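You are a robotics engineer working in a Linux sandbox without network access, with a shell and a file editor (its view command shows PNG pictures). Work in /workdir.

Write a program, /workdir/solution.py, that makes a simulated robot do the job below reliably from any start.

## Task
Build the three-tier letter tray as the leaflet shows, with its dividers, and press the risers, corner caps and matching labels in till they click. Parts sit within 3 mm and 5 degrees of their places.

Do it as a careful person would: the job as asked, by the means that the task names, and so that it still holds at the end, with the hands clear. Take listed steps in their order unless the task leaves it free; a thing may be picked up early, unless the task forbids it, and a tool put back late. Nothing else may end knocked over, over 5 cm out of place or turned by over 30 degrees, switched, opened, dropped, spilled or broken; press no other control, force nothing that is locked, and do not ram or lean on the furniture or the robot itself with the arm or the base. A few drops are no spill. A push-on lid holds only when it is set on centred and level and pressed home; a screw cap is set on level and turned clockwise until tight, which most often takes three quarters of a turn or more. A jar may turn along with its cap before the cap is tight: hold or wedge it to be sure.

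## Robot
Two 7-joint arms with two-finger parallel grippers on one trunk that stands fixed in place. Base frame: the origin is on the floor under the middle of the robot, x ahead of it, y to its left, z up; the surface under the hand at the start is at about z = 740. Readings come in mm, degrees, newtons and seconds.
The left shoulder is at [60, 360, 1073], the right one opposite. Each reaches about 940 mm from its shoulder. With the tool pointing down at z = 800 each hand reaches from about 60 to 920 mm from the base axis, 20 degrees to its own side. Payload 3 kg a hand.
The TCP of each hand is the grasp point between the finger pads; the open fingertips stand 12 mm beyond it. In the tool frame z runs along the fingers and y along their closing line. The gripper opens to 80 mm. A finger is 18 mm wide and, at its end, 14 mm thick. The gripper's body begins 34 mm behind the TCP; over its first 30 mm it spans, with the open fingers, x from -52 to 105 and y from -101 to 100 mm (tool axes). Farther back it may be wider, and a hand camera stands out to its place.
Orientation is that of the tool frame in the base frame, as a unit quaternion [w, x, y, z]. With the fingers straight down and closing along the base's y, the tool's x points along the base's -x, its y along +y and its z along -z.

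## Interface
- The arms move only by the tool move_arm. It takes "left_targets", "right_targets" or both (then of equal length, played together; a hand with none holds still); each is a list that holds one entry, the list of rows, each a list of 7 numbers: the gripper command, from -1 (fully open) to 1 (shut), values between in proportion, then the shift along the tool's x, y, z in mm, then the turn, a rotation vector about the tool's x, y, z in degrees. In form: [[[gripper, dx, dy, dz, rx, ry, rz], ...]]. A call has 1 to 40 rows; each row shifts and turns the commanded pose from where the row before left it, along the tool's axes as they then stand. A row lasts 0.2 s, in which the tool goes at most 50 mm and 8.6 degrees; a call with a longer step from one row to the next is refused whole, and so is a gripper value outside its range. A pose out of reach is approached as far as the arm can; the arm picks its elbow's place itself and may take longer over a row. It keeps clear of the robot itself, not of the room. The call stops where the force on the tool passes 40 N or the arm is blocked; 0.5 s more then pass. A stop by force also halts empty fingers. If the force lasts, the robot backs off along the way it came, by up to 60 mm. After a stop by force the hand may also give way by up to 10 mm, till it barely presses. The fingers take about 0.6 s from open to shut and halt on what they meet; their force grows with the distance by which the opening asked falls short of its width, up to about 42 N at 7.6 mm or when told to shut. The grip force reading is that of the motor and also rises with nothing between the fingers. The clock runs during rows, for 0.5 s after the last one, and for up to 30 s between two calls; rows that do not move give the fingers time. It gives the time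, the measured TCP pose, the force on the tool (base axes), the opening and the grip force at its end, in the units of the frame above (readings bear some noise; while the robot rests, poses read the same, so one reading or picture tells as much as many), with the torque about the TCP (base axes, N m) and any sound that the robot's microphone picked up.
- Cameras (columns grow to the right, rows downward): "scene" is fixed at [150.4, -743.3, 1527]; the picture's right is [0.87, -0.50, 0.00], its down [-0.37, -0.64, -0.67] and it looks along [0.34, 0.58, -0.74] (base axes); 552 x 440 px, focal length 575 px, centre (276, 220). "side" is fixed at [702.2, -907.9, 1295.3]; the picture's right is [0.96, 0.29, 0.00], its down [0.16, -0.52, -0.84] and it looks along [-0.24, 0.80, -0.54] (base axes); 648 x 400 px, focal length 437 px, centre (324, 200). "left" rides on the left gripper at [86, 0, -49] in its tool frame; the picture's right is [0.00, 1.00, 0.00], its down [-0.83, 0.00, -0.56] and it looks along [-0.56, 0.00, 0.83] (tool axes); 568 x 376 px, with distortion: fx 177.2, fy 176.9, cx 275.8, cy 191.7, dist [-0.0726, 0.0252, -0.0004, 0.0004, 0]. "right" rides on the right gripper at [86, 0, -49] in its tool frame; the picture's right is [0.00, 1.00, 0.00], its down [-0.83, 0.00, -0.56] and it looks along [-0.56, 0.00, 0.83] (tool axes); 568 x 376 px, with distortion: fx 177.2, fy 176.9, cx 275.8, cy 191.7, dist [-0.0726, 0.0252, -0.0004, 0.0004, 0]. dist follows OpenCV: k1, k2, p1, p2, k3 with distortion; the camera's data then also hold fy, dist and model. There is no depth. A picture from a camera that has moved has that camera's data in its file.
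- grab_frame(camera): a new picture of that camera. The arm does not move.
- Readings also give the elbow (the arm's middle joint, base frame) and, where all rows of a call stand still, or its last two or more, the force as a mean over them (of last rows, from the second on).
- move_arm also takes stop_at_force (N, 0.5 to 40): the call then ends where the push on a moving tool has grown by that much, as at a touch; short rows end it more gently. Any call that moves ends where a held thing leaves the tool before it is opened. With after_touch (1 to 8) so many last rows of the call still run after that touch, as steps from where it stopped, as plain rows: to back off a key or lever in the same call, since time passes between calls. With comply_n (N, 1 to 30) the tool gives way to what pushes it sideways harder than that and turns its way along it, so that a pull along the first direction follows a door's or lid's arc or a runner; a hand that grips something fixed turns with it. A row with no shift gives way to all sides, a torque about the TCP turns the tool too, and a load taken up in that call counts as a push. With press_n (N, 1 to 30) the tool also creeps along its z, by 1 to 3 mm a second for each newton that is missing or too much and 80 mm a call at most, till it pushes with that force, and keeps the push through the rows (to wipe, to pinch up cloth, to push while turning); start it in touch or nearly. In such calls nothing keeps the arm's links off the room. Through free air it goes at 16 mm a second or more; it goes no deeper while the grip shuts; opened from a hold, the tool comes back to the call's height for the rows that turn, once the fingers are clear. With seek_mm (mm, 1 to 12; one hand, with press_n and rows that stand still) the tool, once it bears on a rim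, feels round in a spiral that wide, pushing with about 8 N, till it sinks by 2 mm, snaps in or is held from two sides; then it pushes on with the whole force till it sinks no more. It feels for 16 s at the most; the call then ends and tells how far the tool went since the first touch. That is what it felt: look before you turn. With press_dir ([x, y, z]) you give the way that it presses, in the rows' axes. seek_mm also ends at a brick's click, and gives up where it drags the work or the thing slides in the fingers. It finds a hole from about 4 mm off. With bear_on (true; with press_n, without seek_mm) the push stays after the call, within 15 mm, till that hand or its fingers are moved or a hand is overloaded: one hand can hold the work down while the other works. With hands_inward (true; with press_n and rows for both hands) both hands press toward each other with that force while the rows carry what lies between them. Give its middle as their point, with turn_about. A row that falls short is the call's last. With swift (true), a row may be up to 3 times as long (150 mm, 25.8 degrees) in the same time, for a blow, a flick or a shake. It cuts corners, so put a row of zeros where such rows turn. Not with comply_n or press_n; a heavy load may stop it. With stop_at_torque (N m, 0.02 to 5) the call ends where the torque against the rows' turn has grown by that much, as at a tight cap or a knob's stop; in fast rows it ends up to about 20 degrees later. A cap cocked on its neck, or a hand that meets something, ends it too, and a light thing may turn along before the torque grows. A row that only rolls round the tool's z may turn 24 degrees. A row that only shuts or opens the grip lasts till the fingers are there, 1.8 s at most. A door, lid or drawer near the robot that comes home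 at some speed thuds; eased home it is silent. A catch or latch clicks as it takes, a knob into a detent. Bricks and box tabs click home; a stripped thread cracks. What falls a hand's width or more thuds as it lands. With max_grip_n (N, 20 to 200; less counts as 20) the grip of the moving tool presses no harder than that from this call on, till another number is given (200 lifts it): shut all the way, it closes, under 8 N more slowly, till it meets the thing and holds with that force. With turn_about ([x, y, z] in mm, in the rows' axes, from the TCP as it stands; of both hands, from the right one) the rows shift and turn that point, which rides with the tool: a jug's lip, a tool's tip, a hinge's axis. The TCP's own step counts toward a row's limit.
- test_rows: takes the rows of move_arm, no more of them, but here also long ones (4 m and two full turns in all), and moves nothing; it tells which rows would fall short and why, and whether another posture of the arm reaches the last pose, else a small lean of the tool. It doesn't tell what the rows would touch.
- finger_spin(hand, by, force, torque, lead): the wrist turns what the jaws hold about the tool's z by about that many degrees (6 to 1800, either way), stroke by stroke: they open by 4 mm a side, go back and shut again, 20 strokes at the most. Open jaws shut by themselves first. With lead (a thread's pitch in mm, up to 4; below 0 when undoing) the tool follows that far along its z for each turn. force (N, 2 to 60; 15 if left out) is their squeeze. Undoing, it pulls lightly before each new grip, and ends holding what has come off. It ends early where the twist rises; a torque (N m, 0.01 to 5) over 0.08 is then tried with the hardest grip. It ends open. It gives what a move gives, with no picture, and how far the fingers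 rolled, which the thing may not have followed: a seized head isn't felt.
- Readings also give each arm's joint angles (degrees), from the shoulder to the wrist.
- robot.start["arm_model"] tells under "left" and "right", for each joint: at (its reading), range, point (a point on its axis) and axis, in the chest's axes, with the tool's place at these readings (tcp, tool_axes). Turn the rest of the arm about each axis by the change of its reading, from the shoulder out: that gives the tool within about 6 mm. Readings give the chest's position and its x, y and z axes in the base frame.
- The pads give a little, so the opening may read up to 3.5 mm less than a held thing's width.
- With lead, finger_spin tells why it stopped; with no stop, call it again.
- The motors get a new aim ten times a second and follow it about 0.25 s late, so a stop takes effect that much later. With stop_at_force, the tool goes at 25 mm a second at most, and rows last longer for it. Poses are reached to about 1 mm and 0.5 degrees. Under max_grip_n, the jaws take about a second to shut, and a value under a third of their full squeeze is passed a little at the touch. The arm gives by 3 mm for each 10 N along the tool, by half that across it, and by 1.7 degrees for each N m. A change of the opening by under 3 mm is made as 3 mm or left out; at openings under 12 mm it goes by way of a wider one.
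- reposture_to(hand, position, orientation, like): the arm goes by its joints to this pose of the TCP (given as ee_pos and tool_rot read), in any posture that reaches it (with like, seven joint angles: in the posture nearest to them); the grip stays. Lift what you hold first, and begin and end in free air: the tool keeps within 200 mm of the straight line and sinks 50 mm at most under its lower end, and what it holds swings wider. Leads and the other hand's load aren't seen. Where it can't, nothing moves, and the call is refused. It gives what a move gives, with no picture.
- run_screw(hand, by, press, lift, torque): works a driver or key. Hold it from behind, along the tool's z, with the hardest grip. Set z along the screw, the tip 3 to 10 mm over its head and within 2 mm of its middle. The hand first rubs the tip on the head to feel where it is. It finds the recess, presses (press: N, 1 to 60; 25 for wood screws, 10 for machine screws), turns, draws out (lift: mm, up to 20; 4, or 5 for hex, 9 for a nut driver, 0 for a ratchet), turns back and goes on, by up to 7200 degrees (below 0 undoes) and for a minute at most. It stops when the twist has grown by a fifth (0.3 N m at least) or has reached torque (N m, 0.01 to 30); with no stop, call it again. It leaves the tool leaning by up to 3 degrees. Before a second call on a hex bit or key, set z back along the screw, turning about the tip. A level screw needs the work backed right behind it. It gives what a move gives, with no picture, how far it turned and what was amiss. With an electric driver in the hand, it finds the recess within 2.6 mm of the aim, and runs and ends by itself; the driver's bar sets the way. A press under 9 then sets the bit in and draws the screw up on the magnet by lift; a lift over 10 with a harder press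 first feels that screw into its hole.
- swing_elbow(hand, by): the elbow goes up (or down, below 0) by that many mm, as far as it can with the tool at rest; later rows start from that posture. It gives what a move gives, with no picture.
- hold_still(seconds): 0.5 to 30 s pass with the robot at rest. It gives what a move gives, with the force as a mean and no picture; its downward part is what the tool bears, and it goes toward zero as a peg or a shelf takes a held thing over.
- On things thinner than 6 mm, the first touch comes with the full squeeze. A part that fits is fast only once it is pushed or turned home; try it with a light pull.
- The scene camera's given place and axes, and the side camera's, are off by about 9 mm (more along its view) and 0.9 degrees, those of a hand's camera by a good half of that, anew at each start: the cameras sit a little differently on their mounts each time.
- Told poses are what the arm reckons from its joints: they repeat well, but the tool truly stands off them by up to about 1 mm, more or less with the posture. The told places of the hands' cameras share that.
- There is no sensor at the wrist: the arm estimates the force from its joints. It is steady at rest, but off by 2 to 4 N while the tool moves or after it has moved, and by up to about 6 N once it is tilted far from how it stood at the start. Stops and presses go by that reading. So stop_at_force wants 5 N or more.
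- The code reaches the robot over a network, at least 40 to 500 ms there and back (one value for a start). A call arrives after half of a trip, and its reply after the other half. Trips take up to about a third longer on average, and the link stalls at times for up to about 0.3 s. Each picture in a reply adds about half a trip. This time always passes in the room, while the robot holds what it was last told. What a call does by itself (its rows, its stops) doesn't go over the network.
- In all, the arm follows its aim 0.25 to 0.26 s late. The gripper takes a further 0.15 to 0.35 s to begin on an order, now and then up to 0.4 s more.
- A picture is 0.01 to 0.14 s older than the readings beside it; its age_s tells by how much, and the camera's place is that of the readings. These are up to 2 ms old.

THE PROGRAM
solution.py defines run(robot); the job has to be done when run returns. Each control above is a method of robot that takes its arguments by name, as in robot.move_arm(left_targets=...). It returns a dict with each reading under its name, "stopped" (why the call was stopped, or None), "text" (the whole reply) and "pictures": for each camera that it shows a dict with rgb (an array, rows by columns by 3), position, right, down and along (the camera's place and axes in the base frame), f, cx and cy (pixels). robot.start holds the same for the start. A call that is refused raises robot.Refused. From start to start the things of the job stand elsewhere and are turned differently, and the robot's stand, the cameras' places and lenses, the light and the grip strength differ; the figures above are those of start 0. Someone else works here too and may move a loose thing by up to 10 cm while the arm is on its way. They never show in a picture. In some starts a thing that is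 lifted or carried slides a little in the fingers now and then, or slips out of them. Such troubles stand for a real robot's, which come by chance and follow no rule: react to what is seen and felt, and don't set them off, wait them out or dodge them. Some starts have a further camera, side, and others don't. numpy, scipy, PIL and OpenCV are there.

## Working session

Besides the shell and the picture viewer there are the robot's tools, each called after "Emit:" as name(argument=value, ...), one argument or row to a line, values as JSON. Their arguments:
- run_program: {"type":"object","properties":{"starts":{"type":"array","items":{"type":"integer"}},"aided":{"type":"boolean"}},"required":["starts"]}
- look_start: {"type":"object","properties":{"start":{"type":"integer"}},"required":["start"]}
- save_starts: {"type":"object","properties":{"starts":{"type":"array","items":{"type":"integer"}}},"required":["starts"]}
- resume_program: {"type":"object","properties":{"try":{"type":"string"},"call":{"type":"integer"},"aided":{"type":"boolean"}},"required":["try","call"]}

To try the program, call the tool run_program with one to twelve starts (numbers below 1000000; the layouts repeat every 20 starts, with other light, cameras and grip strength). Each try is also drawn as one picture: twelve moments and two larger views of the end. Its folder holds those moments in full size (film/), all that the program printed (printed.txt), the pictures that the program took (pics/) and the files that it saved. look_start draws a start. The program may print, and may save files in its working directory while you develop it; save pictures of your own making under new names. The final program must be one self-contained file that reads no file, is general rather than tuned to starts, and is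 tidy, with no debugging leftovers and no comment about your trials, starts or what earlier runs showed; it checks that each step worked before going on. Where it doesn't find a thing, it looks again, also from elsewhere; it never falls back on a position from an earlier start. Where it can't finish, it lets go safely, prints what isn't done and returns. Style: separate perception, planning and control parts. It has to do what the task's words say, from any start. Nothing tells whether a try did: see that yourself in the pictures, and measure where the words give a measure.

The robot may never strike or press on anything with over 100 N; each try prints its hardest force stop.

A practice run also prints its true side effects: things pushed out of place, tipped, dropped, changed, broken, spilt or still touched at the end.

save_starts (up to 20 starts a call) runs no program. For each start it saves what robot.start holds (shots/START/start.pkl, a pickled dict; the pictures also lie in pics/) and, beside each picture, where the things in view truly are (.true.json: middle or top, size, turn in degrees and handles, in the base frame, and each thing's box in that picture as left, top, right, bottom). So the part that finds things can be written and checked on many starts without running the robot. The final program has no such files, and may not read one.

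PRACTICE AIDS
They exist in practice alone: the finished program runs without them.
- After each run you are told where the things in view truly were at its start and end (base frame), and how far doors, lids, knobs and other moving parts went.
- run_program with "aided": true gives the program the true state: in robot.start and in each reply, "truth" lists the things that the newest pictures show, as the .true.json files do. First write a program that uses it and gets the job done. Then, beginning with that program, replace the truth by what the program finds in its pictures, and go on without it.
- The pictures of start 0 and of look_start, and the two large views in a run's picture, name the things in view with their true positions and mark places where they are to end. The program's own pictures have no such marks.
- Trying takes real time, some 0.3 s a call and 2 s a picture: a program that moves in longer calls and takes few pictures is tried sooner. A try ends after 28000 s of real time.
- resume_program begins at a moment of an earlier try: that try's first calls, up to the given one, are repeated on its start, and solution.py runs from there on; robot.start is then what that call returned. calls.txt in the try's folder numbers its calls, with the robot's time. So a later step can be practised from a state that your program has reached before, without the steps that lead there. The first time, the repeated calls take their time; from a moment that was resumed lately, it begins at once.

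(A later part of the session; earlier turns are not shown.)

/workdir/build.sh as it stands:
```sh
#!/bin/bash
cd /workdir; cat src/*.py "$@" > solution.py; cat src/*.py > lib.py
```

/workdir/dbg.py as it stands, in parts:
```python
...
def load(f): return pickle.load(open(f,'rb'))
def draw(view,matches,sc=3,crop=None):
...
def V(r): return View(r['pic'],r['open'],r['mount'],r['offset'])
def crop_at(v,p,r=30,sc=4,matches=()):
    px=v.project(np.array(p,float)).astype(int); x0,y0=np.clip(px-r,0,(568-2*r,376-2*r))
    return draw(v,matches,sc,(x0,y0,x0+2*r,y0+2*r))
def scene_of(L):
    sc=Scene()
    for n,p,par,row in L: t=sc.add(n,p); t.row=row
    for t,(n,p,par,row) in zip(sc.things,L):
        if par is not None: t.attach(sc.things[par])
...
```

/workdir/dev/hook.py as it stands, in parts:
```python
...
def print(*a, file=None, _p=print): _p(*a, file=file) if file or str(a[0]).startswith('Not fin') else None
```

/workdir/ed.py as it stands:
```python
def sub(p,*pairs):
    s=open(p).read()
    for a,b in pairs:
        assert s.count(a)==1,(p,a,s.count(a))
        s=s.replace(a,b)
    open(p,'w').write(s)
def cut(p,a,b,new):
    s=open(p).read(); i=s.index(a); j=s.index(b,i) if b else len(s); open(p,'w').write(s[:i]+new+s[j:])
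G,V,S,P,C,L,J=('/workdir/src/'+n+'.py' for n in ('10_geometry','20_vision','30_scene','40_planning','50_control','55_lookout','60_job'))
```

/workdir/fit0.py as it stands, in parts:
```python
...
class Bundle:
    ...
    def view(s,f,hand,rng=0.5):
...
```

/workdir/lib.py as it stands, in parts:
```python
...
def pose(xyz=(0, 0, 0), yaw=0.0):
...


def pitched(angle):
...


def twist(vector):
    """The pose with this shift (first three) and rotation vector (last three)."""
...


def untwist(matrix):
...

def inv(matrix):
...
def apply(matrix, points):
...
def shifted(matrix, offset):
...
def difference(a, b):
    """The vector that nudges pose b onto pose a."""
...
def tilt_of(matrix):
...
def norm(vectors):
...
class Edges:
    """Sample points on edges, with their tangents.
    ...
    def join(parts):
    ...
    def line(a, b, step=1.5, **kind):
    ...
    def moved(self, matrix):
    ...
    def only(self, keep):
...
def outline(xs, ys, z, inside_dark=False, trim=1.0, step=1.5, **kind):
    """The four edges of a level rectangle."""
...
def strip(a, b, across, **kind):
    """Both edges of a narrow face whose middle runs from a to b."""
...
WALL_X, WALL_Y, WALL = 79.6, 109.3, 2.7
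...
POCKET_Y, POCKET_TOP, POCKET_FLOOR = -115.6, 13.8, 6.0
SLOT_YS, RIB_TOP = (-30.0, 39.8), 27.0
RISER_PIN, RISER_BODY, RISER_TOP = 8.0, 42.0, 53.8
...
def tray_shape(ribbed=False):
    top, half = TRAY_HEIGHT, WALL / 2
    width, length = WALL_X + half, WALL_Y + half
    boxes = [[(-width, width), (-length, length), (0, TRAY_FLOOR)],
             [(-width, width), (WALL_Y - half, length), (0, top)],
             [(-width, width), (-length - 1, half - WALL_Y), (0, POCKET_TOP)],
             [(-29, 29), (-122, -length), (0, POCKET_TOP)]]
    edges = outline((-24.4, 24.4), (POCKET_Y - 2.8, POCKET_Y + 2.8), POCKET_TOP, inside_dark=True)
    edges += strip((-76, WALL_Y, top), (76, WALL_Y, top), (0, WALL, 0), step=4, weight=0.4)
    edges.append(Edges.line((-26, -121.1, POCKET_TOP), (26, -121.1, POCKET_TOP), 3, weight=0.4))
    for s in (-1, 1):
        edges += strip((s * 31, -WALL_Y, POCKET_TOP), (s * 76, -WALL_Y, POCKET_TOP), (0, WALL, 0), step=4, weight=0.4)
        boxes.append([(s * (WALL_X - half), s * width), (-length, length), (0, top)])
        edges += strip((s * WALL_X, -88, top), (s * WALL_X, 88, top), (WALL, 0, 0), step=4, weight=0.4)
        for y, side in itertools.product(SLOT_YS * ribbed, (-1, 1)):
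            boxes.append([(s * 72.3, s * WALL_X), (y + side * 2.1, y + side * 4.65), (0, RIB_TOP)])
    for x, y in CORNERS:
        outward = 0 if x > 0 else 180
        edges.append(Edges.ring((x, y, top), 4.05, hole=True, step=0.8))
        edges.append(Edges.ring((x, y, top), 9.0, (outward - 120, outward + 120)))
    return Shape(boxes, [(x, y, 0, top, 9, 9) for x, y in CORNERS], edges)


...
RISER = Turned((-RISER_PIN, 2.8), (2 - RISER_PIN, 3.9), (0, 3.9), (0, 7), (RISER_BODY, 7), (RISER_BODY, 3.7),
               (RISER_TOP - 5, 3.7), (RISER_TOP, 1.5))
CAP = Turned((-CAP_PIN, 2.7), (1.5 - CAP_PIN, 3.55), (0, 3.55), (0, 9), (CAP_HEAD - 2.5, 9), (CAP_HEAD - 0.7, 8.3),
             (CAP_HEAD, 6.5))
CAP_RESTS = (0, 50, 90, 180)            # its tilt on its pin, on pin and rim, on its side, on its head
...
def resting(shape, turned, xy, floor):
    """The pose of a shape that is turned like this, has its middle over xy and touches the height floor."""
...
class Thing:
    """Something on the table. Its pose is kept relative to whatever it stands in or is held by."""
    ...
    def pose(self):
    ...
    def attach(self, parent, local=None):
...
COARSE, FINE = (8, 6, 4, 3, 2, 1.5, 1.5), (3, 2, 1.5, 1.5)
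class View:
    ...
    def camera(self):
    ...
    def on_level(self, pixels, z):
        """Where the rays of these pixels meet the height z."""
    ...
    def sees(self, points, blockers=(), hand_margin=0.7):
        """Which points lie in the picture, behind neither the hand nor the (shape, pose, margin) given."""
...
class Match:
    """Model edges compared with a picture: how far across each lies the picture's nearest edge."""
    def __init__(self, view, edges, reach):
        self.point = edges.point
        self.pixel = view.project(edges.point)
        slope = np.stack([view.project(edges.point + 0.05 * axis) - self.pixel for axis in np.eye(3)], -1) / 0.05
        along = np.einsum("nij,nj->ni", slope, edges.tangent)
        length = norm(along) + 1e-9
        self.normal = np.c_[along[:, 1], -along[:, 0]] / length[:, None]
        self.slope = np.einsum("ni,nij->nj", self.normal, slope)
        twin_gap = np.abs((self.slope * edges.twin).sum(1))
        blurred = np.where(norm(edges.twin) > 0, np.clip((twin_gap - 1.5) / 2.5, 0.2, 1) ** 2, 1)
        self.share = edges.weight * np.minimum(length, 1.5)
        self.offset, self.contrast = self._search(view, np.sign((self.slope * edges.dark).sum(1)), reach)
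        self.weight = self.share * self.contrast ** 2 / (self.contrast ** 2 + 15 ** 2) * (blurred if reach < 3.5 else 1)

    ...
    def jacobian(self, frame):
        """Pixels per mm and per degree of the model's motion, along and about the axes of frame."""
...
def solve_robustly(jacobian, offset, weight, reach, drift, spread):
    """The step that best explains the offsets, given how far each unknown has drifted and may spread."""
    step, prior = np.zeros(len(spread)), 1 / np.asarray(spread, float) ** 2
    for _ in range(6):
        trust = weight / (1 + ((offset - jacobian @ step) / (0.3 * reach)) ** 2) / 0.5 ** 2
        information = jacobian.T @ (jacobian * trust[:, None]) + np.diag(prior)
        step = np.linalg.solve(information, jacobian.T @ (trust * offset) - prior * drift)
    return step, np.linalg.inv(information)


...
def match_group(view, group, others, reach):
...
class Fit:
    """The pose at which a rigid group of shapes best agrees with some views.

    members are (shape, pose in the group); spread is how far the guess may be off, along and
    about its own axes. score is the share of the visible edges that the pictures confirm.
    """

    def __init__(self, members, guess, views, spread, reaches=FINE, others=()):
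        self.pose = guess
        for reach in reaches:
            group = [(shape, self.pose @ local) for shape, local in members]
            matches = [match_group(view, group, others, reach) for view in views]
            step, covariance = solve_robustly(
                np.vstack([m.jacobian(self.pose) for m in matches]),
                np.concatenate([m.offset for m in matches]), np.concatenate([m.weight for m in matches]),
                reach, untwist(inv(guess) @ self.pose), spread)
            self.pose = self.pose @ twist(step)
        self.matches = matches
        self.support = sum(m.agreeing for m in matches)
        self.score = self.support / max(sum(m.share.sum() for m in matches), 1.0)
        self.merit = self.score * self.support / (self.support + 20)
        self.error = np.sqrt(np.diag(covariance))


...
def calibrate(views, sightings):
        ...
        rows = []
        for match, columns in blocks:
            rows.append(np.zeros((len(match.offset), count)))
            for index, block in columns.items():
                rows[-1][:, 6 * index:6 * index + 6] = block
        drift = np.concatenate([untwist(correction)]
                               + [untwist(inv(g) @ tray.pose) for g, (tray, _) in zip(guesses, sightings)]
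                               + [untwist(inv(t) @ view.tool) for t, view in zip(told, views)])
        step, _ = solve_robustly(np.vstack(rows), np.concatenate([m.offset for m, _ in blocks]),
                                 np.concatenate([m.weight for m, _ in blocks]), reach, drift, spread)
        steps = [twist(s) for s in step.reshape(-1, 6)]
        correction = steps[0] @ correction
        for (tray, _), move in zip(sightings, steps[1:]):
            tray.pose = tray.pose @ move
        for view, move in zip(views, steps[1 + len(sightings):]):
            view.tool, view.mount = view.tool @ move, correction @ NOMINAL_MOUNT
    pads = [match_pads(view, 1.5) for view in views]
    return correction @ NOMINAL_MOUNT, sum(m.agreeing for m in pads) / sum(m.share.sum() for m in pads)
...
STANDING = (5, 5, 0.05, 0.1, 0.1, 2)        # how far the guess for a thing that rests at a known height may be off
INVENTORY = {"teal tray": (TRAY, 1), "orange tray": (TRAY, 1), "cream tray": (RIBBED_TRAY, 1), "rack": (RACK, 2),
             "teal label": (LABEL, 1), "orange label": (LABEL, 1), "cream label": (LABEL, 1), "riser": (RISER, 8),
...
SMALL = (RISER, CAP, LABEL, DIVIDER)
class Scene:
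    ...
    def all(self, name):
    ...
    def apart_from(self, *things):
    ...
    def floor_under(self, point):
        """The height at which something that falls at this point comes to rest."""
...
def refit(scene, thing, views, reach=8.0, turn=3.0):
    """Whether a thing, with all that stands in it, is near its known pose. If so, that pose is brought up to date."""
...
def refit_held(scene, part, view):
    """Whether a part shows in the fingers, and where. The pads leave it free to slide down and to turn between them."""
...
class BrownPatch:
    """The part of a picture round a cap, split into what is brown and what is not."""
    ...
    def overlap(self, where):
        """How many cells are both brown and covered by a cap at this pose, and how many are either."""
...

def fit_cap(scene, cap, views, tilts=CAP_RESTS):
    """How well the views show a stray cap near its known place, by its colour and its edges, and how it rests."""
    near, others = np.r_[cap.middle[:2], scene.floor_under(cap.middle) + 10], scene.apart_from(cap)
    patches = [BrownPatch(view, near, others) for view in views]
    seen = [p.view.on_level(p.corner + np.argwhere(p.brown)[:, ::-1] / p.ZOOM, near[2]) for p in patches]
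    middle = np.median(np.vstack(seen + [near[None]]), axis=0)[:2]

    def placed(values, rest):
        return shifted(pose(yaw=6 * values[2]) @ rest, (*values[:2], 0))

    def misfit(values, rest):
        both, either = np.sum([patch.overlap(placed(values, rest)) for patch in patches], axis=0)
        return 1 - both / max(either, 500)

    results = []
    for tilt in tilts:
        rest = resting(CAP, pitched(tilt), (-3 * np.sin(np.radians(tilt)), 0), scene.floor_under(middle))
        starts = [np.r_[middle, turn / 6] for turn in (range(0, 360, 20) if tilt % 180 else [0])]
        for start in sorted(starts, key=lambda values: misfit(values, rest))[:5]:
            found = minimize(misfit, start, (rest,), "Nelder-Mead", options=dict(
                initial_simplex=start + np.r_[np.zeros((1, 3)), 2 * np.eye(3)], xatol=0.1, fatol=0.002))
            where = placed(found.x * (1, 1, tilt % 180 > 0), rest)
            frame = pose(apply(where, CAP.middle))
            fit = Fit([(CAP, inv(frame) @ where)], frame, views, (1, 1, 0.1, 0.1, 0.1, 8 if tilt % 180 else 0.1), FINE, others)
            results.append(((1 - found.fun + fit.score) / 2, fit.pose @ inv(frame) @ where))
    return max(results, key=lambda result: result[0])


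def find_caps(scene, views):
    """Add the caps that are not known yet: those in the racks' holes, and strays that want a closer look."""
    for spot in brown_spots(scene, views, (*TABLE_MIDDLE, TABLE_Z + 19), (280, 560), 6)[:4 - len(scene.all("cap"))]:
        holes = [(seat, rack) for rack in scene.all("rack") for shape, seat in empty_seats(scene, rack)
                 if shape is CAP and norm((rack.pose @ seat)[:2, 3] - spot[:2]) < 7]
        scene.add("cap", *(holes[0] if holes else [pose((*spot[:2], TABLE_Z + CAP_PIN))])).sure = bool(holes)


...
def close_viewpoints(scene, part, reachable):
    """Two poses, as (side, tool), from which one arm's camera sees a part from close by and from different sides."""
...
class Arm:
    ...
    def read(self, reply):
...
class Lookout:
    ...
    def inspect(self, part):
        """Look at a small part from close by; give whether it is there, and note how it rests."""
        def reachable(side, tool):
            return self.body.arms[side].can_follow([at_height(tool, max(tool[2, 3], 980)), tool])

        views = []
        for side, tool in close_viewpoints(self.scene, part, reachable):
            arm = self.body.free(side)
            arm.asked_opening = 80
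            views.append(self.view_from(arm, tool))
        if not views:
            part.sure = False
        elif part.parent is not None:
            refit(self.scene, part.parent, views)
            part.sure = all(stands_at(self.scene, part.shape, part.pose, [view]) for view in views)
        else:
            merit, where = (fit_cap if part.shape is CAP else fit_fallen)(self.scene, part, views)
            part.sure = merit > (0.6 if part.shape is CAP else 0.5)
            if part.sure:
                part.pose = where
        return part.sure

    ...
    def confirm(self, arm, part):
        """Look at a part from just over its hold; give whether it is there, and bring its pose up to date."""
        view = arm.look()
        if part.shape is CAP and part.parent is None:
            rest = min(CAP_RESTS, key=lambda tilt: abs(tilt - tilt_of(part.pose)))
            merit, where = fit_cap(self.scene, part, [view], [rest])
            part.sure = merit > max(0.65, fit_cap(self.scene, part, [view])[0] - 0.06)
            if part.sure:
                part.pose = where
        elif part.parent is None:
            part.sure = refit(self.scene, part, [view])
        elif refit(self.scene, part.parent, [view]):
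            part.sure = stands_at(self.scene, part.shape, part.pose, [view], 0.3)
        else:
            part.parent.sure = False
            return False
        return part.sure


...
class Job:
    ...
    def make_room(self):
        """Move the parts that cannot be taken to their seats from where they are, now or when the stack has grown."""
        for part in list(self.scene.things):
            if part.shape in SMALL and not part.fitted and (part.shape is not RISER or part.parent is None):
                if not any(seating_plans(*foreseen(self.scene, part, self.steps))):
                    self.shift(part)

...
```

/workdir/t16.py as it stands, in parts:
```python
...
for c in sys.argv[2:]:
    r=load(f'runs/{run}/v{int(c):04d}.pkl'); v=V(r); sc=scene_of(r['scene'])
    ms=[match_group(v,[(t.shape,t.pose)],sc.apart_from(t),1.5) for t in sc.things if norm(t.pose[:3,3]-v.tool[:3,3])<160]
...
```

```bash
cd /workdir && python lg.py runs/022_start* | grep -E "==|divider|label" | cut -c1-200
```

```text
== runs/022_start0
[51] teal label l l0 w47  t7.0 p:4.4 t7.2 p*0.1 OK
[241] orange label r l0 w4  t7.8 p*-0.1 OK
[414] cream label l l0 w4  t4.3 p:4.0 t5.2 p:4.6 t4.9 p:4.8 t4.9 p:4.5 t5.5 p:5.2 t5.4 p:4.9 t5.5 p:5.0 t5.5 p:4.0 t5.9 p:3.9 t8.9 p:8.7 t7.8 p:7.8 t8.1 p:5.8 t6.9 p:4.2 t9.0 p:4.9 !![623]does_not_fin
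[642] cream label l l0 w4  !![650]the_fingers_missed_the_cream_label !![665]the_left_arm_fell_short
[679] cream label l l0 w4  !![690]the_fingers_missed_the_cream_label !![705]the_left_arm_fell_short
[719] cream label l l0 w4  !![727]the_fingers_missed_the_cream_label F0.3@257,215,745 F0.2@456,-92,895
[789] cream label l l0 w4  !![797]the_fingers_missed_the_cream_label !![797]could_not_be_fitted
== runs/022_start10
[55] teal label l l0 w47  t-4.6 p:-6.5 p:-6.4 p:-6.6 t-5.6 p:-6.4 p:-6.4 p:-6.2 t-4.2 p:-6.2 p:-6.2 p:-6.4 t-5.2 p:-6.2 p:-6.4 p:-6.3 t-5.1 p:-6.4 p:-6.3 p:-6.2 t-4.5 p:-6.2 p:-6.3 p:-6.4 t-5.8 p:-6.2
== runs/022_start18
[59] teal label l l0 w47  t1.4 p*-0.3 OK
[244] orange label r l0 w4  t7.0 p:1.1 p*-0.1 OK
[422] cream label l l24 w4  t7.4 p*0.1 OK
[556] divider l l0 w2  t-0.4 p:-0.8 OK
[584] divider r l0 w2  t0.9 p:0.8 OK
== runs/022_start19
[96] teal label l l0 w47  t0.9 p*-0.6 OK
[322] orange label l l0 w47  t7.5 p*0.3 OK
[506] cream label l l0 w4  !![516]the_part_slipped_out_of_the_fingers F0.66@458,241,756 !![535]no_plan !![535]could_not_be_fitted
== runs/022_start2
[106] teal label l l0 w47  t7.5 p:1.4 p*0.3 OK
[268] orange label r l0 w4  t1.1 p*-0.2 OK
[437] cream label l l0 w4  t7.2 p:1.4 p*0.5 OK
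[583] divider l l0 w2  t1.2 p:1.1 OK
[607] divider r l0 w2  t21.2 p:18.2 t22.6 p:22.0 t22.2 p:21.8 t22.4 p:20.9 t22.2 p:21.7 t22.7 p:22.0 t21.4 p:19.8 t21.1 p:20.1 t22.7 p:22.7 t21.0 p:20.1 t21.5 p:20.1 t23.4 p:23.2 t-0.1 p:-0.3 OK
== runs/022_start3
[59] teal label l l0 w47  t1.3 p*-0.0 OK
[238] orange label r l0 w4  t6.9 p:1.1 p*-0.0 OK
[420] cream label l l0 w47  t7.2 p:6.9 t1.2 p*-0.2 OK
[570] divider l l0 w2  t24.3 p:23.2 t23.6 p:21.8 t1.4 p:0.2 OK
[627] divider r l0 w2  t0.2 p:0.1 OK
== runs/022_start4
[47] teal label l l0 w47  t1.3 p*0.0 OK
[205] orange label r l0 w4  t10.5 p:10.1 t7.1 p:7.1 t6.7 p:0.4 p*-0.8 OK
== runs/022_start5
[53] teal label l l0 w47  t1.1 p*-0.3 OK
[242] orange label r l0 w4  t7.3 p:7.1 t1.7 p*0.2 OK
[428] cream label l l0 w47  t1.2 p*0.1 OK
[571] divider r l0 w2  t0.9 p:0.5 OK
[600] divider l l0 w2  t-1.3 p:-2.0 OK
== runs/022_start6
[96] teal label l l0 w47  t7.3 p:0.9 p*-0.1 OK
[268] orange label r l0 w47  t7.2 p:1.0 p*-0.1 OK
[419] cream label l l0 w4  !![433]the_part_slipped_out_of_the_fingers F0.6@387,203,756 !![452]no_plan !![452]could_not_be_fitted
== runs/022_start8
[127] teal label l l0 w47  t6.7 p:0.7 p*-0.5 OK
[302] orange label r l0 w4  t0.6 p*-0.4 OK
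[470] cream label l l0 w4  t7.1 p:1.2 p*0.3 OK
```

```bash
cd /workdir && for d in runs/023_start* ; do echo == $d; awk '/PICK/{p=/divider/} p' $d/log.txt | grep -E "PICK|held|touch|press|DONE|TROUB" | sed 's/  */ /g' | cut -c1-105 | head -22; done | head -120
```

```text
== runs/023_start0
[1020] PICK divider [ 579. -233. 746.] right hd 1 lean 0 w 2.3 cost 0.6 cpu 430
[1030] held divider [-0.4 -0.87 1.5 0.97 -0.32 -0.41] 0.84 311 0.84 True
[1037] touch [-0.2 -0.03 28.29] -> [0.29 0.62 0.09] lean 1 True
[1039] press (8,) False [0.18 0.31 0.29]
[1042] DONE divider
[1045] PICK divider [578. 178. 746.] left hd 0 lean 0 w 2.3 cost 1.6 cpu 431
[1059] held divider [-0.7 0.4 1.01 -0.12 -0.28 -0.21] 0.95 270 0.95 True
[1070] touch [-0.7 -0.46 28.38] -> [ 0.67 0.7 19.19] lean 0 True
[1072] press (8,) False [-0.29 0.25 2.59]
[1075] DONE divider
== runs/023_start10
== runs/023_start12
[845] PICK divider [533. 222. 746.] left hd -1 lean 0 w 2.3 cost 0.0 cpu 200
[854] TROUBLE DROP divider [500. 149. 984.]
[856] TROUBLE let go on purpose
[878] PICK divider [ 529. -187. 746.] right hd 0 lean 0 w 2.3 cost 2.0 cpu 208
[888] held divider [-2.11 -0.32 1.26 0.09 -0.53 0.05] 0.83 304 0.83 True
[899] touch [-0.24 -0.07 27.92] -> [-0.3 -0.32 25.44] lean 1 True
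[901] press (8,) False [ 0.51 -0.26 18.13]
[904] held divider [ 3.71 0.18 2.84 -0.14 7.62 0. ] 0.88 290 0.88 True
[915] touch [ 0.18 0.17 28.55] -> [ 0.11 -0.14 25.55] lean 7 True
[917] press (8,) False [ 1.3 0.08 19.45]
[920] held divider [4.89 0.18 1.2 0.13 6.91 0.08] 0.90 265 0.90 True
[926] touch [ 1.09 -0.01 28.95] -> [ 2.4 -0.1 1.35] lean 14 True
[928] press (8,) False [ 2.79 -0.57 1.29]
[931] DONE divider
[933] TROUBLE no divider could be taken from where it was
[933] TROUBLE no divider could be taken from where it was
[933] TROUBLE no divider could be taken from where it was
[933] TROUBLE no divider could be taken from where it was
[933] TROUBLE no divider could be taken from where it was
[933] TROUBLE no divider could be taken from where it was
[933] TROUBLE no divider could be taken from where it was
[933] TROUBLE no divider could be taken from where it was
== runs/023_start14
== runs/023_start16
== runs/023_start4
== runs/023_start7
[1464] PICK divider [ 527. -237. 746.] right hd 0 lean 0 w 2.3 cost 0.9 cpu 441
[1473] TROUBLE DROP divider [ 520. -218. 984.]
[1475] TROUBLE let go on purpose
[1498] PICK divider [ 537. -221. 755.] right hd 22 lean 0 w 37.0 cost 1.8 HANDOVER cpu 447
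[1505] touch [ 490.2 -260.7 767.5] -> [ 490.1 -260.4 766.5] lean 0 True
[1510] held divider [-0.76 -0.24 -4.96 0.05 -4.69 0.2 ] 0.79 177 0.79 True
[1523] held divider [-2.47 -0.15 1.92 0.29 -0.68 0.05] 0.91 345 0.91 True
[1529] touch [ 0.12 -0.06 29. ] -> [-0.16 0.39 25.48] lean 1 True
[1531] press (8,) False [-0.12 0.54 10.69]
[1534] held divider [-0.07 -0.13 0.9 -0.11 -0.36 -0.16] 0.90 337 0.90 True
[1545] touch [ 0.17 -0.31 28.87] -> [-0.13 0.65 20.76] lean 1 True
[1547] press (8,) False [ 0.27 -0.41 6.47]
[1550] held divider [-0.56 -0.21 0.32 -0.05 -0.3 0.08] 0.90 336 0.90 True
[1561] touch [ 0.73 0.33 28.82] -> [ 0.64 0.62 23.64] lean 1 True
[1563] press (8,) False [ 0.93 0.73 23.64]
[1566] held divider [ 0.09 0.43 0.42 -0.05 -0.13 -0.09] 0.93 346 0.93 True
[1577] touch [-0.53 -0.03 28.19] -> [-0.75 0.68 20. ] lean 2 True
[1579] press (8,) False [-0.51 0.74 19.1 ]
[1582] held divider [-0.76 -0.46 0.28 0.62 -0.28 0.09] 0.93 346 0.93 True
[1628] held divider [ 1.12 0.23 2.39 -0.48 1.37 -0.05] 0.94 336 0.94 True
[1639] touch [ 0.49 0.41 28.82] -> [ 0.13 0.98 23.29] lean 1 True
[1641] press (8,) False [ 0.08 1.28 22.9 ]
== runs/023_start8
[1915] PICK divider [527. 277. 746.] left hd 0 lean 0 w 2.3 cost 0.0 cpu 381
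[1926] held divider [ 0.03 -0.03 0.37 -0.36 0.07 -0.29] 0.88 327 0.88 True
[1932] touch [ 0.34 -0.07 29.43] -> [ 0.1 -0.53 2.43] lean 0 True
[1934] press (8,) False [-0.01 -0.33 2.43]
[1937] DONE divider
[1940] PICK divider [ 527. -136. 746.] right hd 0 lean 0 w 2.3 cost 6.2 cpu 383
[1951] held divider [-0.23 -0.57 0.84 0.23 -0.1 0.2 ] 0.81 268 0.81 True
[1962] touch [-0.58 0.23 28.39] -> [ 0.39 -0.29 24.1 ] lean 1 True
[1964] press (8,) False [-0.21 -0.42 15.66]
[1967] held divider [-3.02 0.1 0.45 -0.32 -3.15 -0.02] 0.89 279 0.89 True
[1978] touch [-0.46 -0.35 29.12] -> [ 0.49 0.13 21.13] lean 3 True
[1980] press (8,) False [-0. -0.32 -2.15]
[1983] DONE divider
```

```bash
cd /workdir && cat > t40.py <<'E'
from dbg import *
import sys
ims=[]
for spec in sys.argv[1:]:
    d,c=spec.split(':'); r=load('runs/'+d.replace('/','_start')+f'/v{int(c):04d}.pkl'); sc=scene_of(r['scene']); v=V(r)
    part=min(sc.all('divider'),key=lambda t:norm(t.middle-v.tool[:3,3]))
    m=match_group(v,[(part.shape,part.pose)],sc.apart_from(part),2)
    ims.append(np.hstack([draw(v,[m],3,(236,90,316,376)),draw(v,[],3,(236,90,316,376))]))
cv2.imwrite('v/a.png',np.hstack(ims))
E
python t40.py 023/12:888 023/8:1926 023/0:1059
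```

```text
(no output)
```

View /workdir/v/a.png

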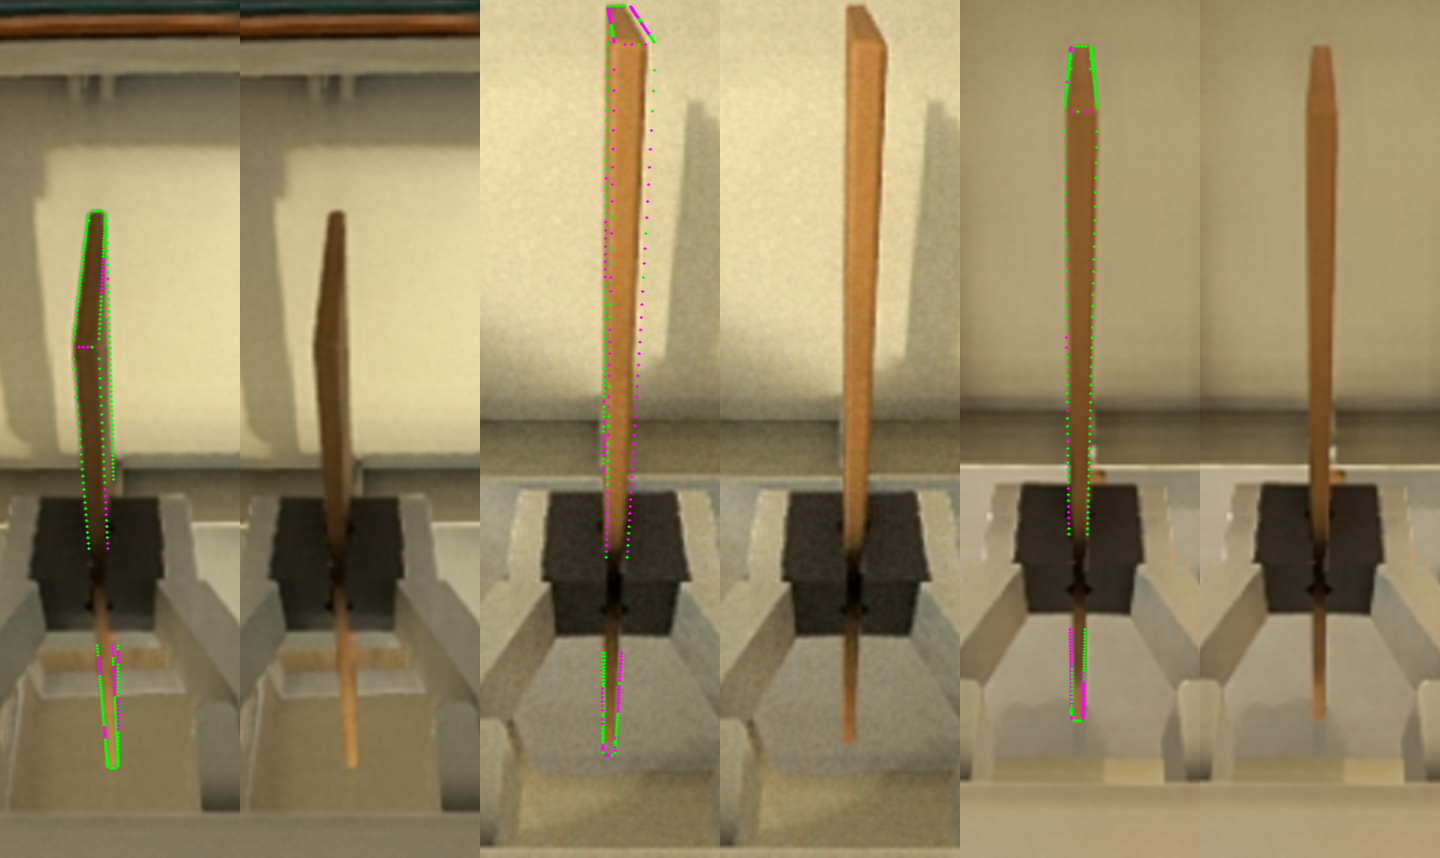

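```bash
cd /workdir && cat > t41.py <<'E'
from dbg import *
import sys
def ribs():
    e=[]
    for s,y,side in itertools.product((-1,1),SLOT_YS,(-1,1)):
        e+=outline(sorted((s*72.3,s*78.25)),sorted((y+side*2.1,y+side*4.65)),RIB_TOP,trim=0.3,step=0.7)
    return Edges.join(e)
ims=[]
for spec in sys.argv[1:]:
    d,c=spec.split(':'); r=load('runs/'+d.replace('/','_start')+f'/v{int(c):04d}.pkl'); sc=scene_of(r['scene']); v=V(r)
    t=sc['cream tray']; refit(sc,t,[v],5)
    e=ribs().moved(t.pose); m=Match(v,e,2)
    row=[]
    for x,y in itertools.product((-75,75),SLOT_YS):
        p=apply(t.pose,(x,y,RIB_TOP)); row.append(np.vstack([crop_at(v,p,14,7,[m]),crop_at(v,p,14,7)]))
    ims.append(np.hstack(row))
cv2.imwrite('v/a.png',np.vstack([np.hstack(ims[k:k+2]) for k in range(0,len(ims),2)]))
E
python t41.py 023/12:888 023/8:1926 023/0:1059 023/7:1550
```

```text
(no output)
```

View /workdir/v/a.png

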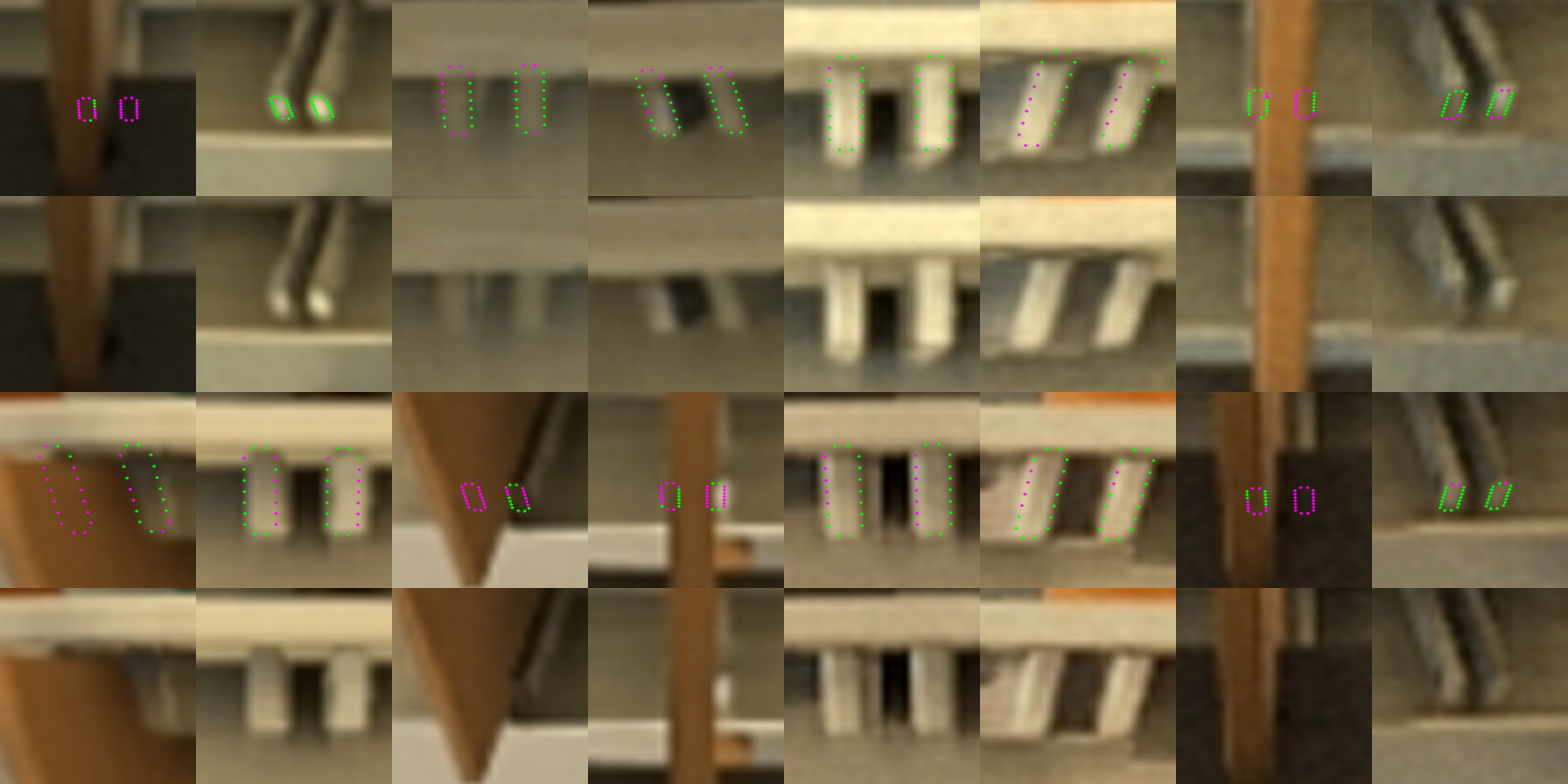

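```bash
cd /workdir && cat > t42.py <<'E'
from dbg import *
import sys,glob
res=collections.defaultdict(list)
for f in sorted(glob.glob('runs/02[23]_*/v*.pkl')):
    r=load(f)
    S=[e for e in r['scene'] if e[0]=='cream tray']
    if not S or S[0][2] is None: continue
    v=V(r); eye=apply(inv(S[0][1]),v.camera[:3,3])
    if abs(eye[0])>110 or abs(eye[1])>70 or eye[2]>190: continue
    sc=scene_of(r['scene']); t=sc['cream tray']
    if not refit(sc,t,[v],5): continue
    for s,y in itertools.product((-1,1),SLOT_YS):
        if norm(eye-(s*75,y,27))>165: continue
        o=[]
        for dy in (-4.65,-2.1,2.1,4.65):
            e=Edges.line((s*73,y+dy,RIB_TOP),(s*77.5,y+dy,RIB_TOP),0.5).moved(t.pose)
            e=e.only(v.sees(e.point,[(a,b,1) for a,b in sc.apart_from(t)]))
            m=Match(v,e,2); ok=m.contrast>8
            o.append(np.median(m.offset[ok]/(m.slope[ok]@t.pose[:3,1])) if ok.sum()>4 else np.nan)
        res[s,y].append(o)
for k,v in sorted(res.items()):
    v=np.array(v); print(k,len(v),np.nanmedian(v,0),'sd of mean',np.nanstd(v.mean(1)).round(2))
E
time python t42.py
```

```text
(-1, -30.0) 50 [-0.31  0.03 -0.25  0.15] sd of mean 0.23
(-1, 39.8) 50 [-0.25  0.16 -0.21  0.12] sd of mean 0.26
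(1, -30.0) 53 [-0.25 -0.11 -0.19  0.21] sd of mean 0.24
(1, 39.8) 48 [0.19 0.11 0.05 0.46] sd of mean 0.3
real	0m52.607s
user	0m48.395s
sys	0m2.459s
```

```bash
cd /workdir && grep -nE "PICK cap|  cap |closed|TROUBLE" runs/023_start7/log.txt | sed 's/  */ /g' | cut -c1-100 | awk '/has moved/{n++} n>=0 && n<=3' | tail -42
```

```text
293:[1043] PICK cap [574. 124. 754.] left hd -135 lean 0 w 16.7 cost 2.8 cpu 363
295:[1050] closed 16.6 [ 0.2 -0.43 -1.3 ]
303:[1067] PICK cap [525. 123. 754.] left hd -90 lean 0 w 16.7 cost 2.3 cpu 367
305:[1074] closed 16.6 [ 0.47 -0.15 -0.3 ]
313:[1096] PICK cap [ 523. -182. 754.] right hd 90 lean 12 w 16.7 cost 4.4 cpu 370
315:[1106] closed 16.6 [-0.15 0.09 -0.13]
316:[1108] TROUBLE DROP cap [ 523. -183. 896.]
317:[1110] closed 0.0 [-0.15 0.09 -0.13]
318:[1110] TROUBLE let go on purpose
323:[1129] cap 0.85 [ 591.44 -193.71 762.85] tilt 90 yaw -58
324:[1132] PICK cap [ 591. -194. 763.] right hd 122 lean 0 w 16.7 cost 4.5 cpu 379
325:[1134] cap 0.93 [ 591.18 -193.69 762.68] tilt 90 yaw -57
326:[1134] cap 0.93 [ 591.18 -193.69 762.68] tilt 90 yaw -57
327:[1140] closed 16.7 [-0.32 0.15 -0.42]
330:[1154] cap 0.86 [ 597.97 -309.34 748.66] tilt 90 yaw -58
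331:[1158] PICK cap [ 598. -309. 749.] right hd -58 lean 0 w 6.3 cost 7.6 HANDOVER cpu 382
332:[1160] cap 0.89 [ 602.4 -317.22 748.64] tilt 90 yaw 119
333:[1160] cap 0.89 [ 602.4 -317.22 748.64] tilt 90 yaw 119
334:[1166] closed 16.6 [-0.32 0.15 -0.42]
335:[1169] TROUBLE the cap has moved
338:[1188] cap 0.87 [ 596.78 -310.08 748.69] tilt 90 yaw -55
339:[1192] PICK cap [ 597. -310. 749.] right hd -55 lean 0 w 6.3 cost 7.5 HANDOVER cpu 389
340:[1194] cap 0.22 [ 595.28 -313.72 748.69] tilt 90 yaw 37
341:[1194] cap 0.22 [ 595.28 -313.72 748.69] tilt 90 yaw 37
342:[1194] TROUBLE the cap is not where it was
345:[1213] cap 0.88 [ 518.56 -300.13 748.7 ] tilt 90 yaw 66
346:[1217] PICK cap [ 519. -300. 749.] right hd 66 lean 0 w 6.3 cost 3.2 HANDOVER cpu 395
347:[1219] cap 0.88 [ 522.17 -292.09 748.64] tilt 90 yaw -113
348:[1219] cap 0.88 [ 522.17 -292.09 748.64] tilt 90 yaw -113
349:[1225] closed 16.7 [-0.32 0.15 -0.42]
350:[1228] TROUBLE the cap has moved
357:[1247] cap 0.86 [ 518.69 -300.2 748.7 ] tilt 90 yaw 66
358:[1251] PICK cap [ 519. -300. 749.] right hd 66 lean 0 w 6.3 cost 3.1 HANDOVER cpu 401
359:[1253] cap 0.88 [ 522.76 -291.83 748.65] tilt 90 yaw -112
360:[1253] cap 0.88 [ 522.76 -291.83 748.65] tilt 90 yaw -112
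361:[1259] closed 16.7 [-0.32 0.15 -0.42]
362:[1262] TROUBLE the cap has moved
370:[1281] cap 0.86 [ 523.58 -302.46 748.67] tilt 90 yaw 66
371:[1285] PICK cap [ 524. -302. 749.] right hd 66 lean 0 w 6.3 cost 3.1 HANDOVER cpu 410
372:[1287] cap 0.89 [ 527.44 -293.89 748.66] tilt 90 yaw -113
373:[1287] cap 0.89 [ 527.44 -293.89 748.66] tilt 90 yaw -113
374:[1293] closed 16.6 [-0.32 0.15 -0.42]
```

```bash
cd /workdir && ls runs/023_start7/v12[0-5]*.pkl | tr '\n' ' '; python sh.py -r 28 -s 5 -c 2 023/7:1210:520,-298,749 023/7:1213:520,-298,749 023/7:1219:520,-298,749 023/7:1247:520,-298,749
```

```text
runs/023_start7/v1202.pkl runs/023_start7/v1205.pkl runs/023_start7/v1210.pkl runs/023_start7/v1213.pkl runs/023_start7/v1219.pkl runs/023_start7/v1233.pkl runs/023_start7/v1236.pkl runs/023_start7/v1239.pkl runs/023_start7/v1244.pkl runs/023_start7/v1247.pkl runs/023_start7/v1253.pkl 
```

View /workdir/v/a.png

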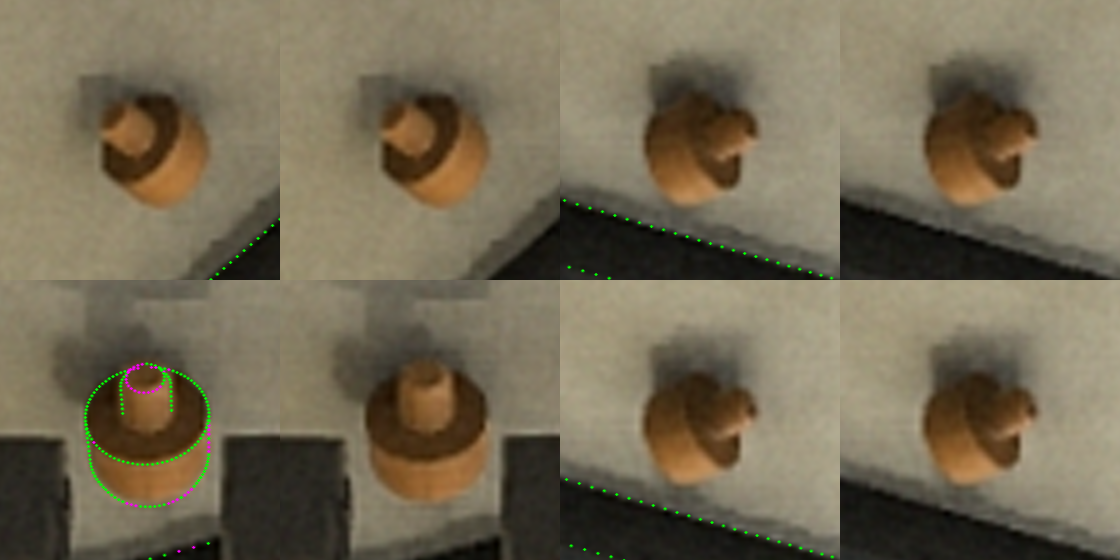

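```bash
cd /workdir && cp -r src src_v3 && cat > e1.py <<'E'
from ed import *
sub(G,("""            boxes.append([(s * 72.3, s * WALL_X), (y + side * 2.1, y + side * 4.65), (0, RIB_TOP)])
""","""            boxes.append([(s * 72.3, s * WALL_X), (y + side * 2.1, y + side * 4.65), (0, RIB_TOP)])
            edges += strip((s * 73, y + side * 3.4, RIB_TOP), (s * 77.5, y + side * 3.4, RIB_TOP), (0, 2.5, 0), step=0.5)
"""),("SLOT_YS, RIB_TOP = (-30.0, 39.8), 27.0","SLOT_YS, RIB_TOP = (-30.1, 39.9), 27.0"))
sub(V,("""        twin_gap = np.abs((self.slope * edges.twin).sum(1))
        blurred = np.where(norm(edges.twin) > 0, np.clip((twin_gap - 1.5) / 2.5, 0.2, 1) ** 2, 1)
""","""        to_twin = (self.slope * edges.twin).sum(1)
        self.inward = np.sign(to_twin)
        blurred = np.where(norm(edges.twin) > 0, np.clip((np.abs(to_twin) - 1.5) / 2.5, 0.2, 1) ** 2, 1)
"""),("""    about its own axes. score is the share of the visible edges that the pictures confirm.
""","""    about its own axes. Narrow faces may all look a little too wide or too thin, which is a
    seventh unknown. score is the share of the visible edges that the pictures confirm.
"""),("""            step, covariance = solve_robustly(
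                np.vstack([m.jacobian(self.pose) for m in matches]),
                np.concatenate([m.offset for m in matches]), np.concatenate([m.weight for m in matches]),
                reach, untwist(inv(guess) @ self.pose), spread)
            self.pose = self.pose @ twist(step)
        self.matches = matches
""","""            self.pose = self.pose @ twist(solve_robustly(
                np.vstack([np.c_[m.jacobian(self.pose), m.inward] for m in matches]),
                np.concatenate([m.offset for m in matches]), np.concatenate([m.weight for m in matches]),
                reach, np.r_[untwist(inv(guess) @ self.pose), 0], np.r_[spread, 0.3]))
"""),("""        self.error = np.sqrt(np.diag(covariance))
""",""),("    return step, np.linalg.inv(information)\n","    return step\n"),("        step, _ = solve_robustly(np.vstack(rows), np.concatenate([m.offset for m, _ in blocks]),\n                                 np","        step = solve_robustly(np.vstack(rows), np.concatenate([m.offset for m, _ in blocks]),\n                              np"))
sub(S,("""        for start in sorted(starts, key=lambda values: misfit(values, rest))[:5]:
""","""        for start in sorted(starts, key=lambda values: misfit(values, rest))[:5]:
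"""))
cut(S,"def fit_cap(","def find_caps(",'''def fit_cap(scene, cap, views):
    """How well the views show a stray cap near its known place, by its colour and its edges, and how it rests.

    If it is sure how the cap rests, it can only have rolled, and most likely it has not.
    """
    near, others = np.r_[cap.middle[:2], scene.floor_under(cap.middle) + 10], scene.apart_from(cap)
    patches = [BrownPatch(view, near, others) for view in views]
    seen = [p.view.on_level(p.corner + np.argwhere(p.brown)[:, ::-1] / p.ZOOM, near[2]) for p in patches]
    middle = np.median(np.vstack(seen + [near[None]]), axis=0)[:2]

    def placed(values, rest):
        return shifted(pose(yaw=6 * values[2]) @ rest, (*values[:2], 0))

    def misfit(values, rest):
        both, either = np.sum([patch.overlap(placed(values, rest)) for patch in patches], axis=0)
        return 1 - both / max(either, 500)

    def refined(start, rest):
        rolls = 10 < tilt_of(rest) < 170
        found = minimize(misfit, start, (rest,), "Nelder-Mead", options=dict(
            initial_simplex=start + np.r_[np.zeros((1, 3)), 2 * np.eye(3)], xatol=0.1, fatol=0.002))
        where = placed(found.x * (1, 1, rolls), rest)
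        frame = pose(apply(where, CAP.middle))
        fit = Fit([(CAP, inv(frame) @ where)], frame, views, (1, 1, 0.1, 0.1, 0.1, 8 if rolls else 0.1), FINE, others)
        return (1 - found.fun + fit.score) / 2, fit.pose @ inv(frame) @ where

    results = []
    if cap.sure:
        merit, where = refined(np.r_[cap.middle[:2], 0], shifted(cap.pose, (*-cap.middle[:2], 0)))
        results.append((merit + 0.1, where))
    for tilt in CAP_RESTS:
        if not cap.sure or abs(tilt - tilt_of(cap.pose)) < 10:
            rest = resting(CAP, pitched(tilt), (-3 * np.sin(np.radians(tilt)), 0), scene.floor_under(middle))
            starts = [np.r_[middle, turn / 6] for turn in (range(0, 360, 20) if tilt % 180 else [0])]
            results += [refined(start, rest) for start in sorted(starts, key=lambda values: misfit(values, rest))[:5]]
    return max(results, key=lambda result: result[0])


''')
sub(L,("""            rest = min(CAP_RESTS, key=lambda tilt: abs(tilt - tilt_of(part.pose)))
            merit, where = fit_cap(self.scene, part, [view], [rest])
            part.sure = merit > max(0.65, fit_cap(self.scene, part, [view])[0] - 0.06)
""","""            merit, where = fit_cap(self.scene, part, [view])
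            part.sure = merit > 0.7
"""),("""        views = []
        for side, tool in close_viewpoints(self.scene, part, reachable):
""","""        views, part.sure = [], False
        for side, tool in close_viewpoints(self.scene, part, reachable):
"""),("""        if not views:
            part.sure = False
        elif part.parent is not None:
""","""        if views and part.parent is not None:
"""),("""        else:
            merit, where = (fit_cap""","""        elif views:
            merit, where = (fit_cap"""))
sub(J,("""            if part.shape in SMALL and not part.fitted and (part.shape is not RISER or part.parent is None):
""","""            wanted = not part.fitted and any(step.name == part.name for step in self.steps)
            if wanted and part.shape in SMALL and (part.shape is not RISER or part.parent is None):
"""))
E
python e1.py && ./build.sh && cat > t43.py <<'E'
from dbg import *
import glob,re
# in-hand fit of dividers: shift of the fit against the pose believed before
for d in sorted(glob.glob('runs/02[23]_*')):
    L=open(d+'/log.txt').read().split('\n'); first=False
    for l in L:
        if 'PICK' in l: first='divider' in l and 'HAND' not in l
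        m=re.match(r'\[(\d+)\]\s+held divider \[(.*?)\]',l)
        if m and first:
            first=False; r=load(d+f'/v{int(m[1]):04d}.pkl'); sc=scene_of(r['scene']); v=V(r)
            part=min(sc.all('divider'),key=lambda t:norm(t.middle-v.tool[:3,3])); hand=Thing('h',None,v.tool); part.attach(hand); p=part.local
            refit_held(sc,part,v); print(d[5:],m[1],'old',np.array(m[2].split(),float),'new',difference(part.local,p))
E
python t43.py
```

```text
022_start18 568 old [ 0.12  0.03  4.4  -0.02  0.5  -0.27] new [ 1.3  -0.1  -2.09 -0.05  3.67 -0.25]
022_start18 594 old [-0.35 -0.3   5.29  0.37 -0.13 -0.01] new [ 0.26 -0.53  1.31  0.55 -0.15  0.06]
022_start2 593 old [-0.44  0.02  0.53 -0.3  -0.24 -0.16] new [-0.34  0.03  0.3  -0.32 -0.2  -0.16]
022_start2 617 old [-3.23 -0.6   2.64  0.36 -2.49  0.04] new [-0.25 -0.8   0.58  0.48 -0.17  0.09]
022_start3 580 old [-2.09 -0.28  5.02  0.56 -1.   -0.07] new [-0.33 -0.41  1.12  0.66 -0.55 -0.06]
022_start3 637 old [-0.3  -0.07  1.46 -0.24 -0.19  0.28] new [ 0.04 -0.16  0.88 -0.2   0.21  0.28]
022_start5 581 old [-0.76 -0.25  1.12  0.17 -0.41  0.09] new [-0.29 -0.14  0.36  0.06  0.04  0.18]
022_start5 610 old [-0.51 -0.13  3.7   0.63 -0.9   0.22] new [ 0.01 -0.57  1.    0.74 -0.52  0.17]
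023_start0 1030 old [-0.4  -0.87  1.5   0.97 -0.32 -0.41] new [-0.22 -0.89  0.59  0.98  0.5  -0.39]
023_start0 1059 old [-0.7   0.4   1.01 -0.12 -0.28 -0.21] new [-0.02  0.39  0.25 -0.11  0.19 -0.21]
023_start12 888 old [-2.11 -0.32  1.26  0.09 -0.53  0.05] new [-0.07 -0.1   0.06  0.04  0.1   0.03]
023_start8 1926 old [ 0.03 -0.03  0.37 -0.36  0.07 -0.29] new [ 0.16 -0.25 -1.35 -0.24 -0.06 -0.22]
023_start8 1951 old [-0.23 -0.57  0.84  0.23 -0.1   0.2 ] new [ 0.33 -0.55 -0.55  0.4  -0.32  0.23]
```

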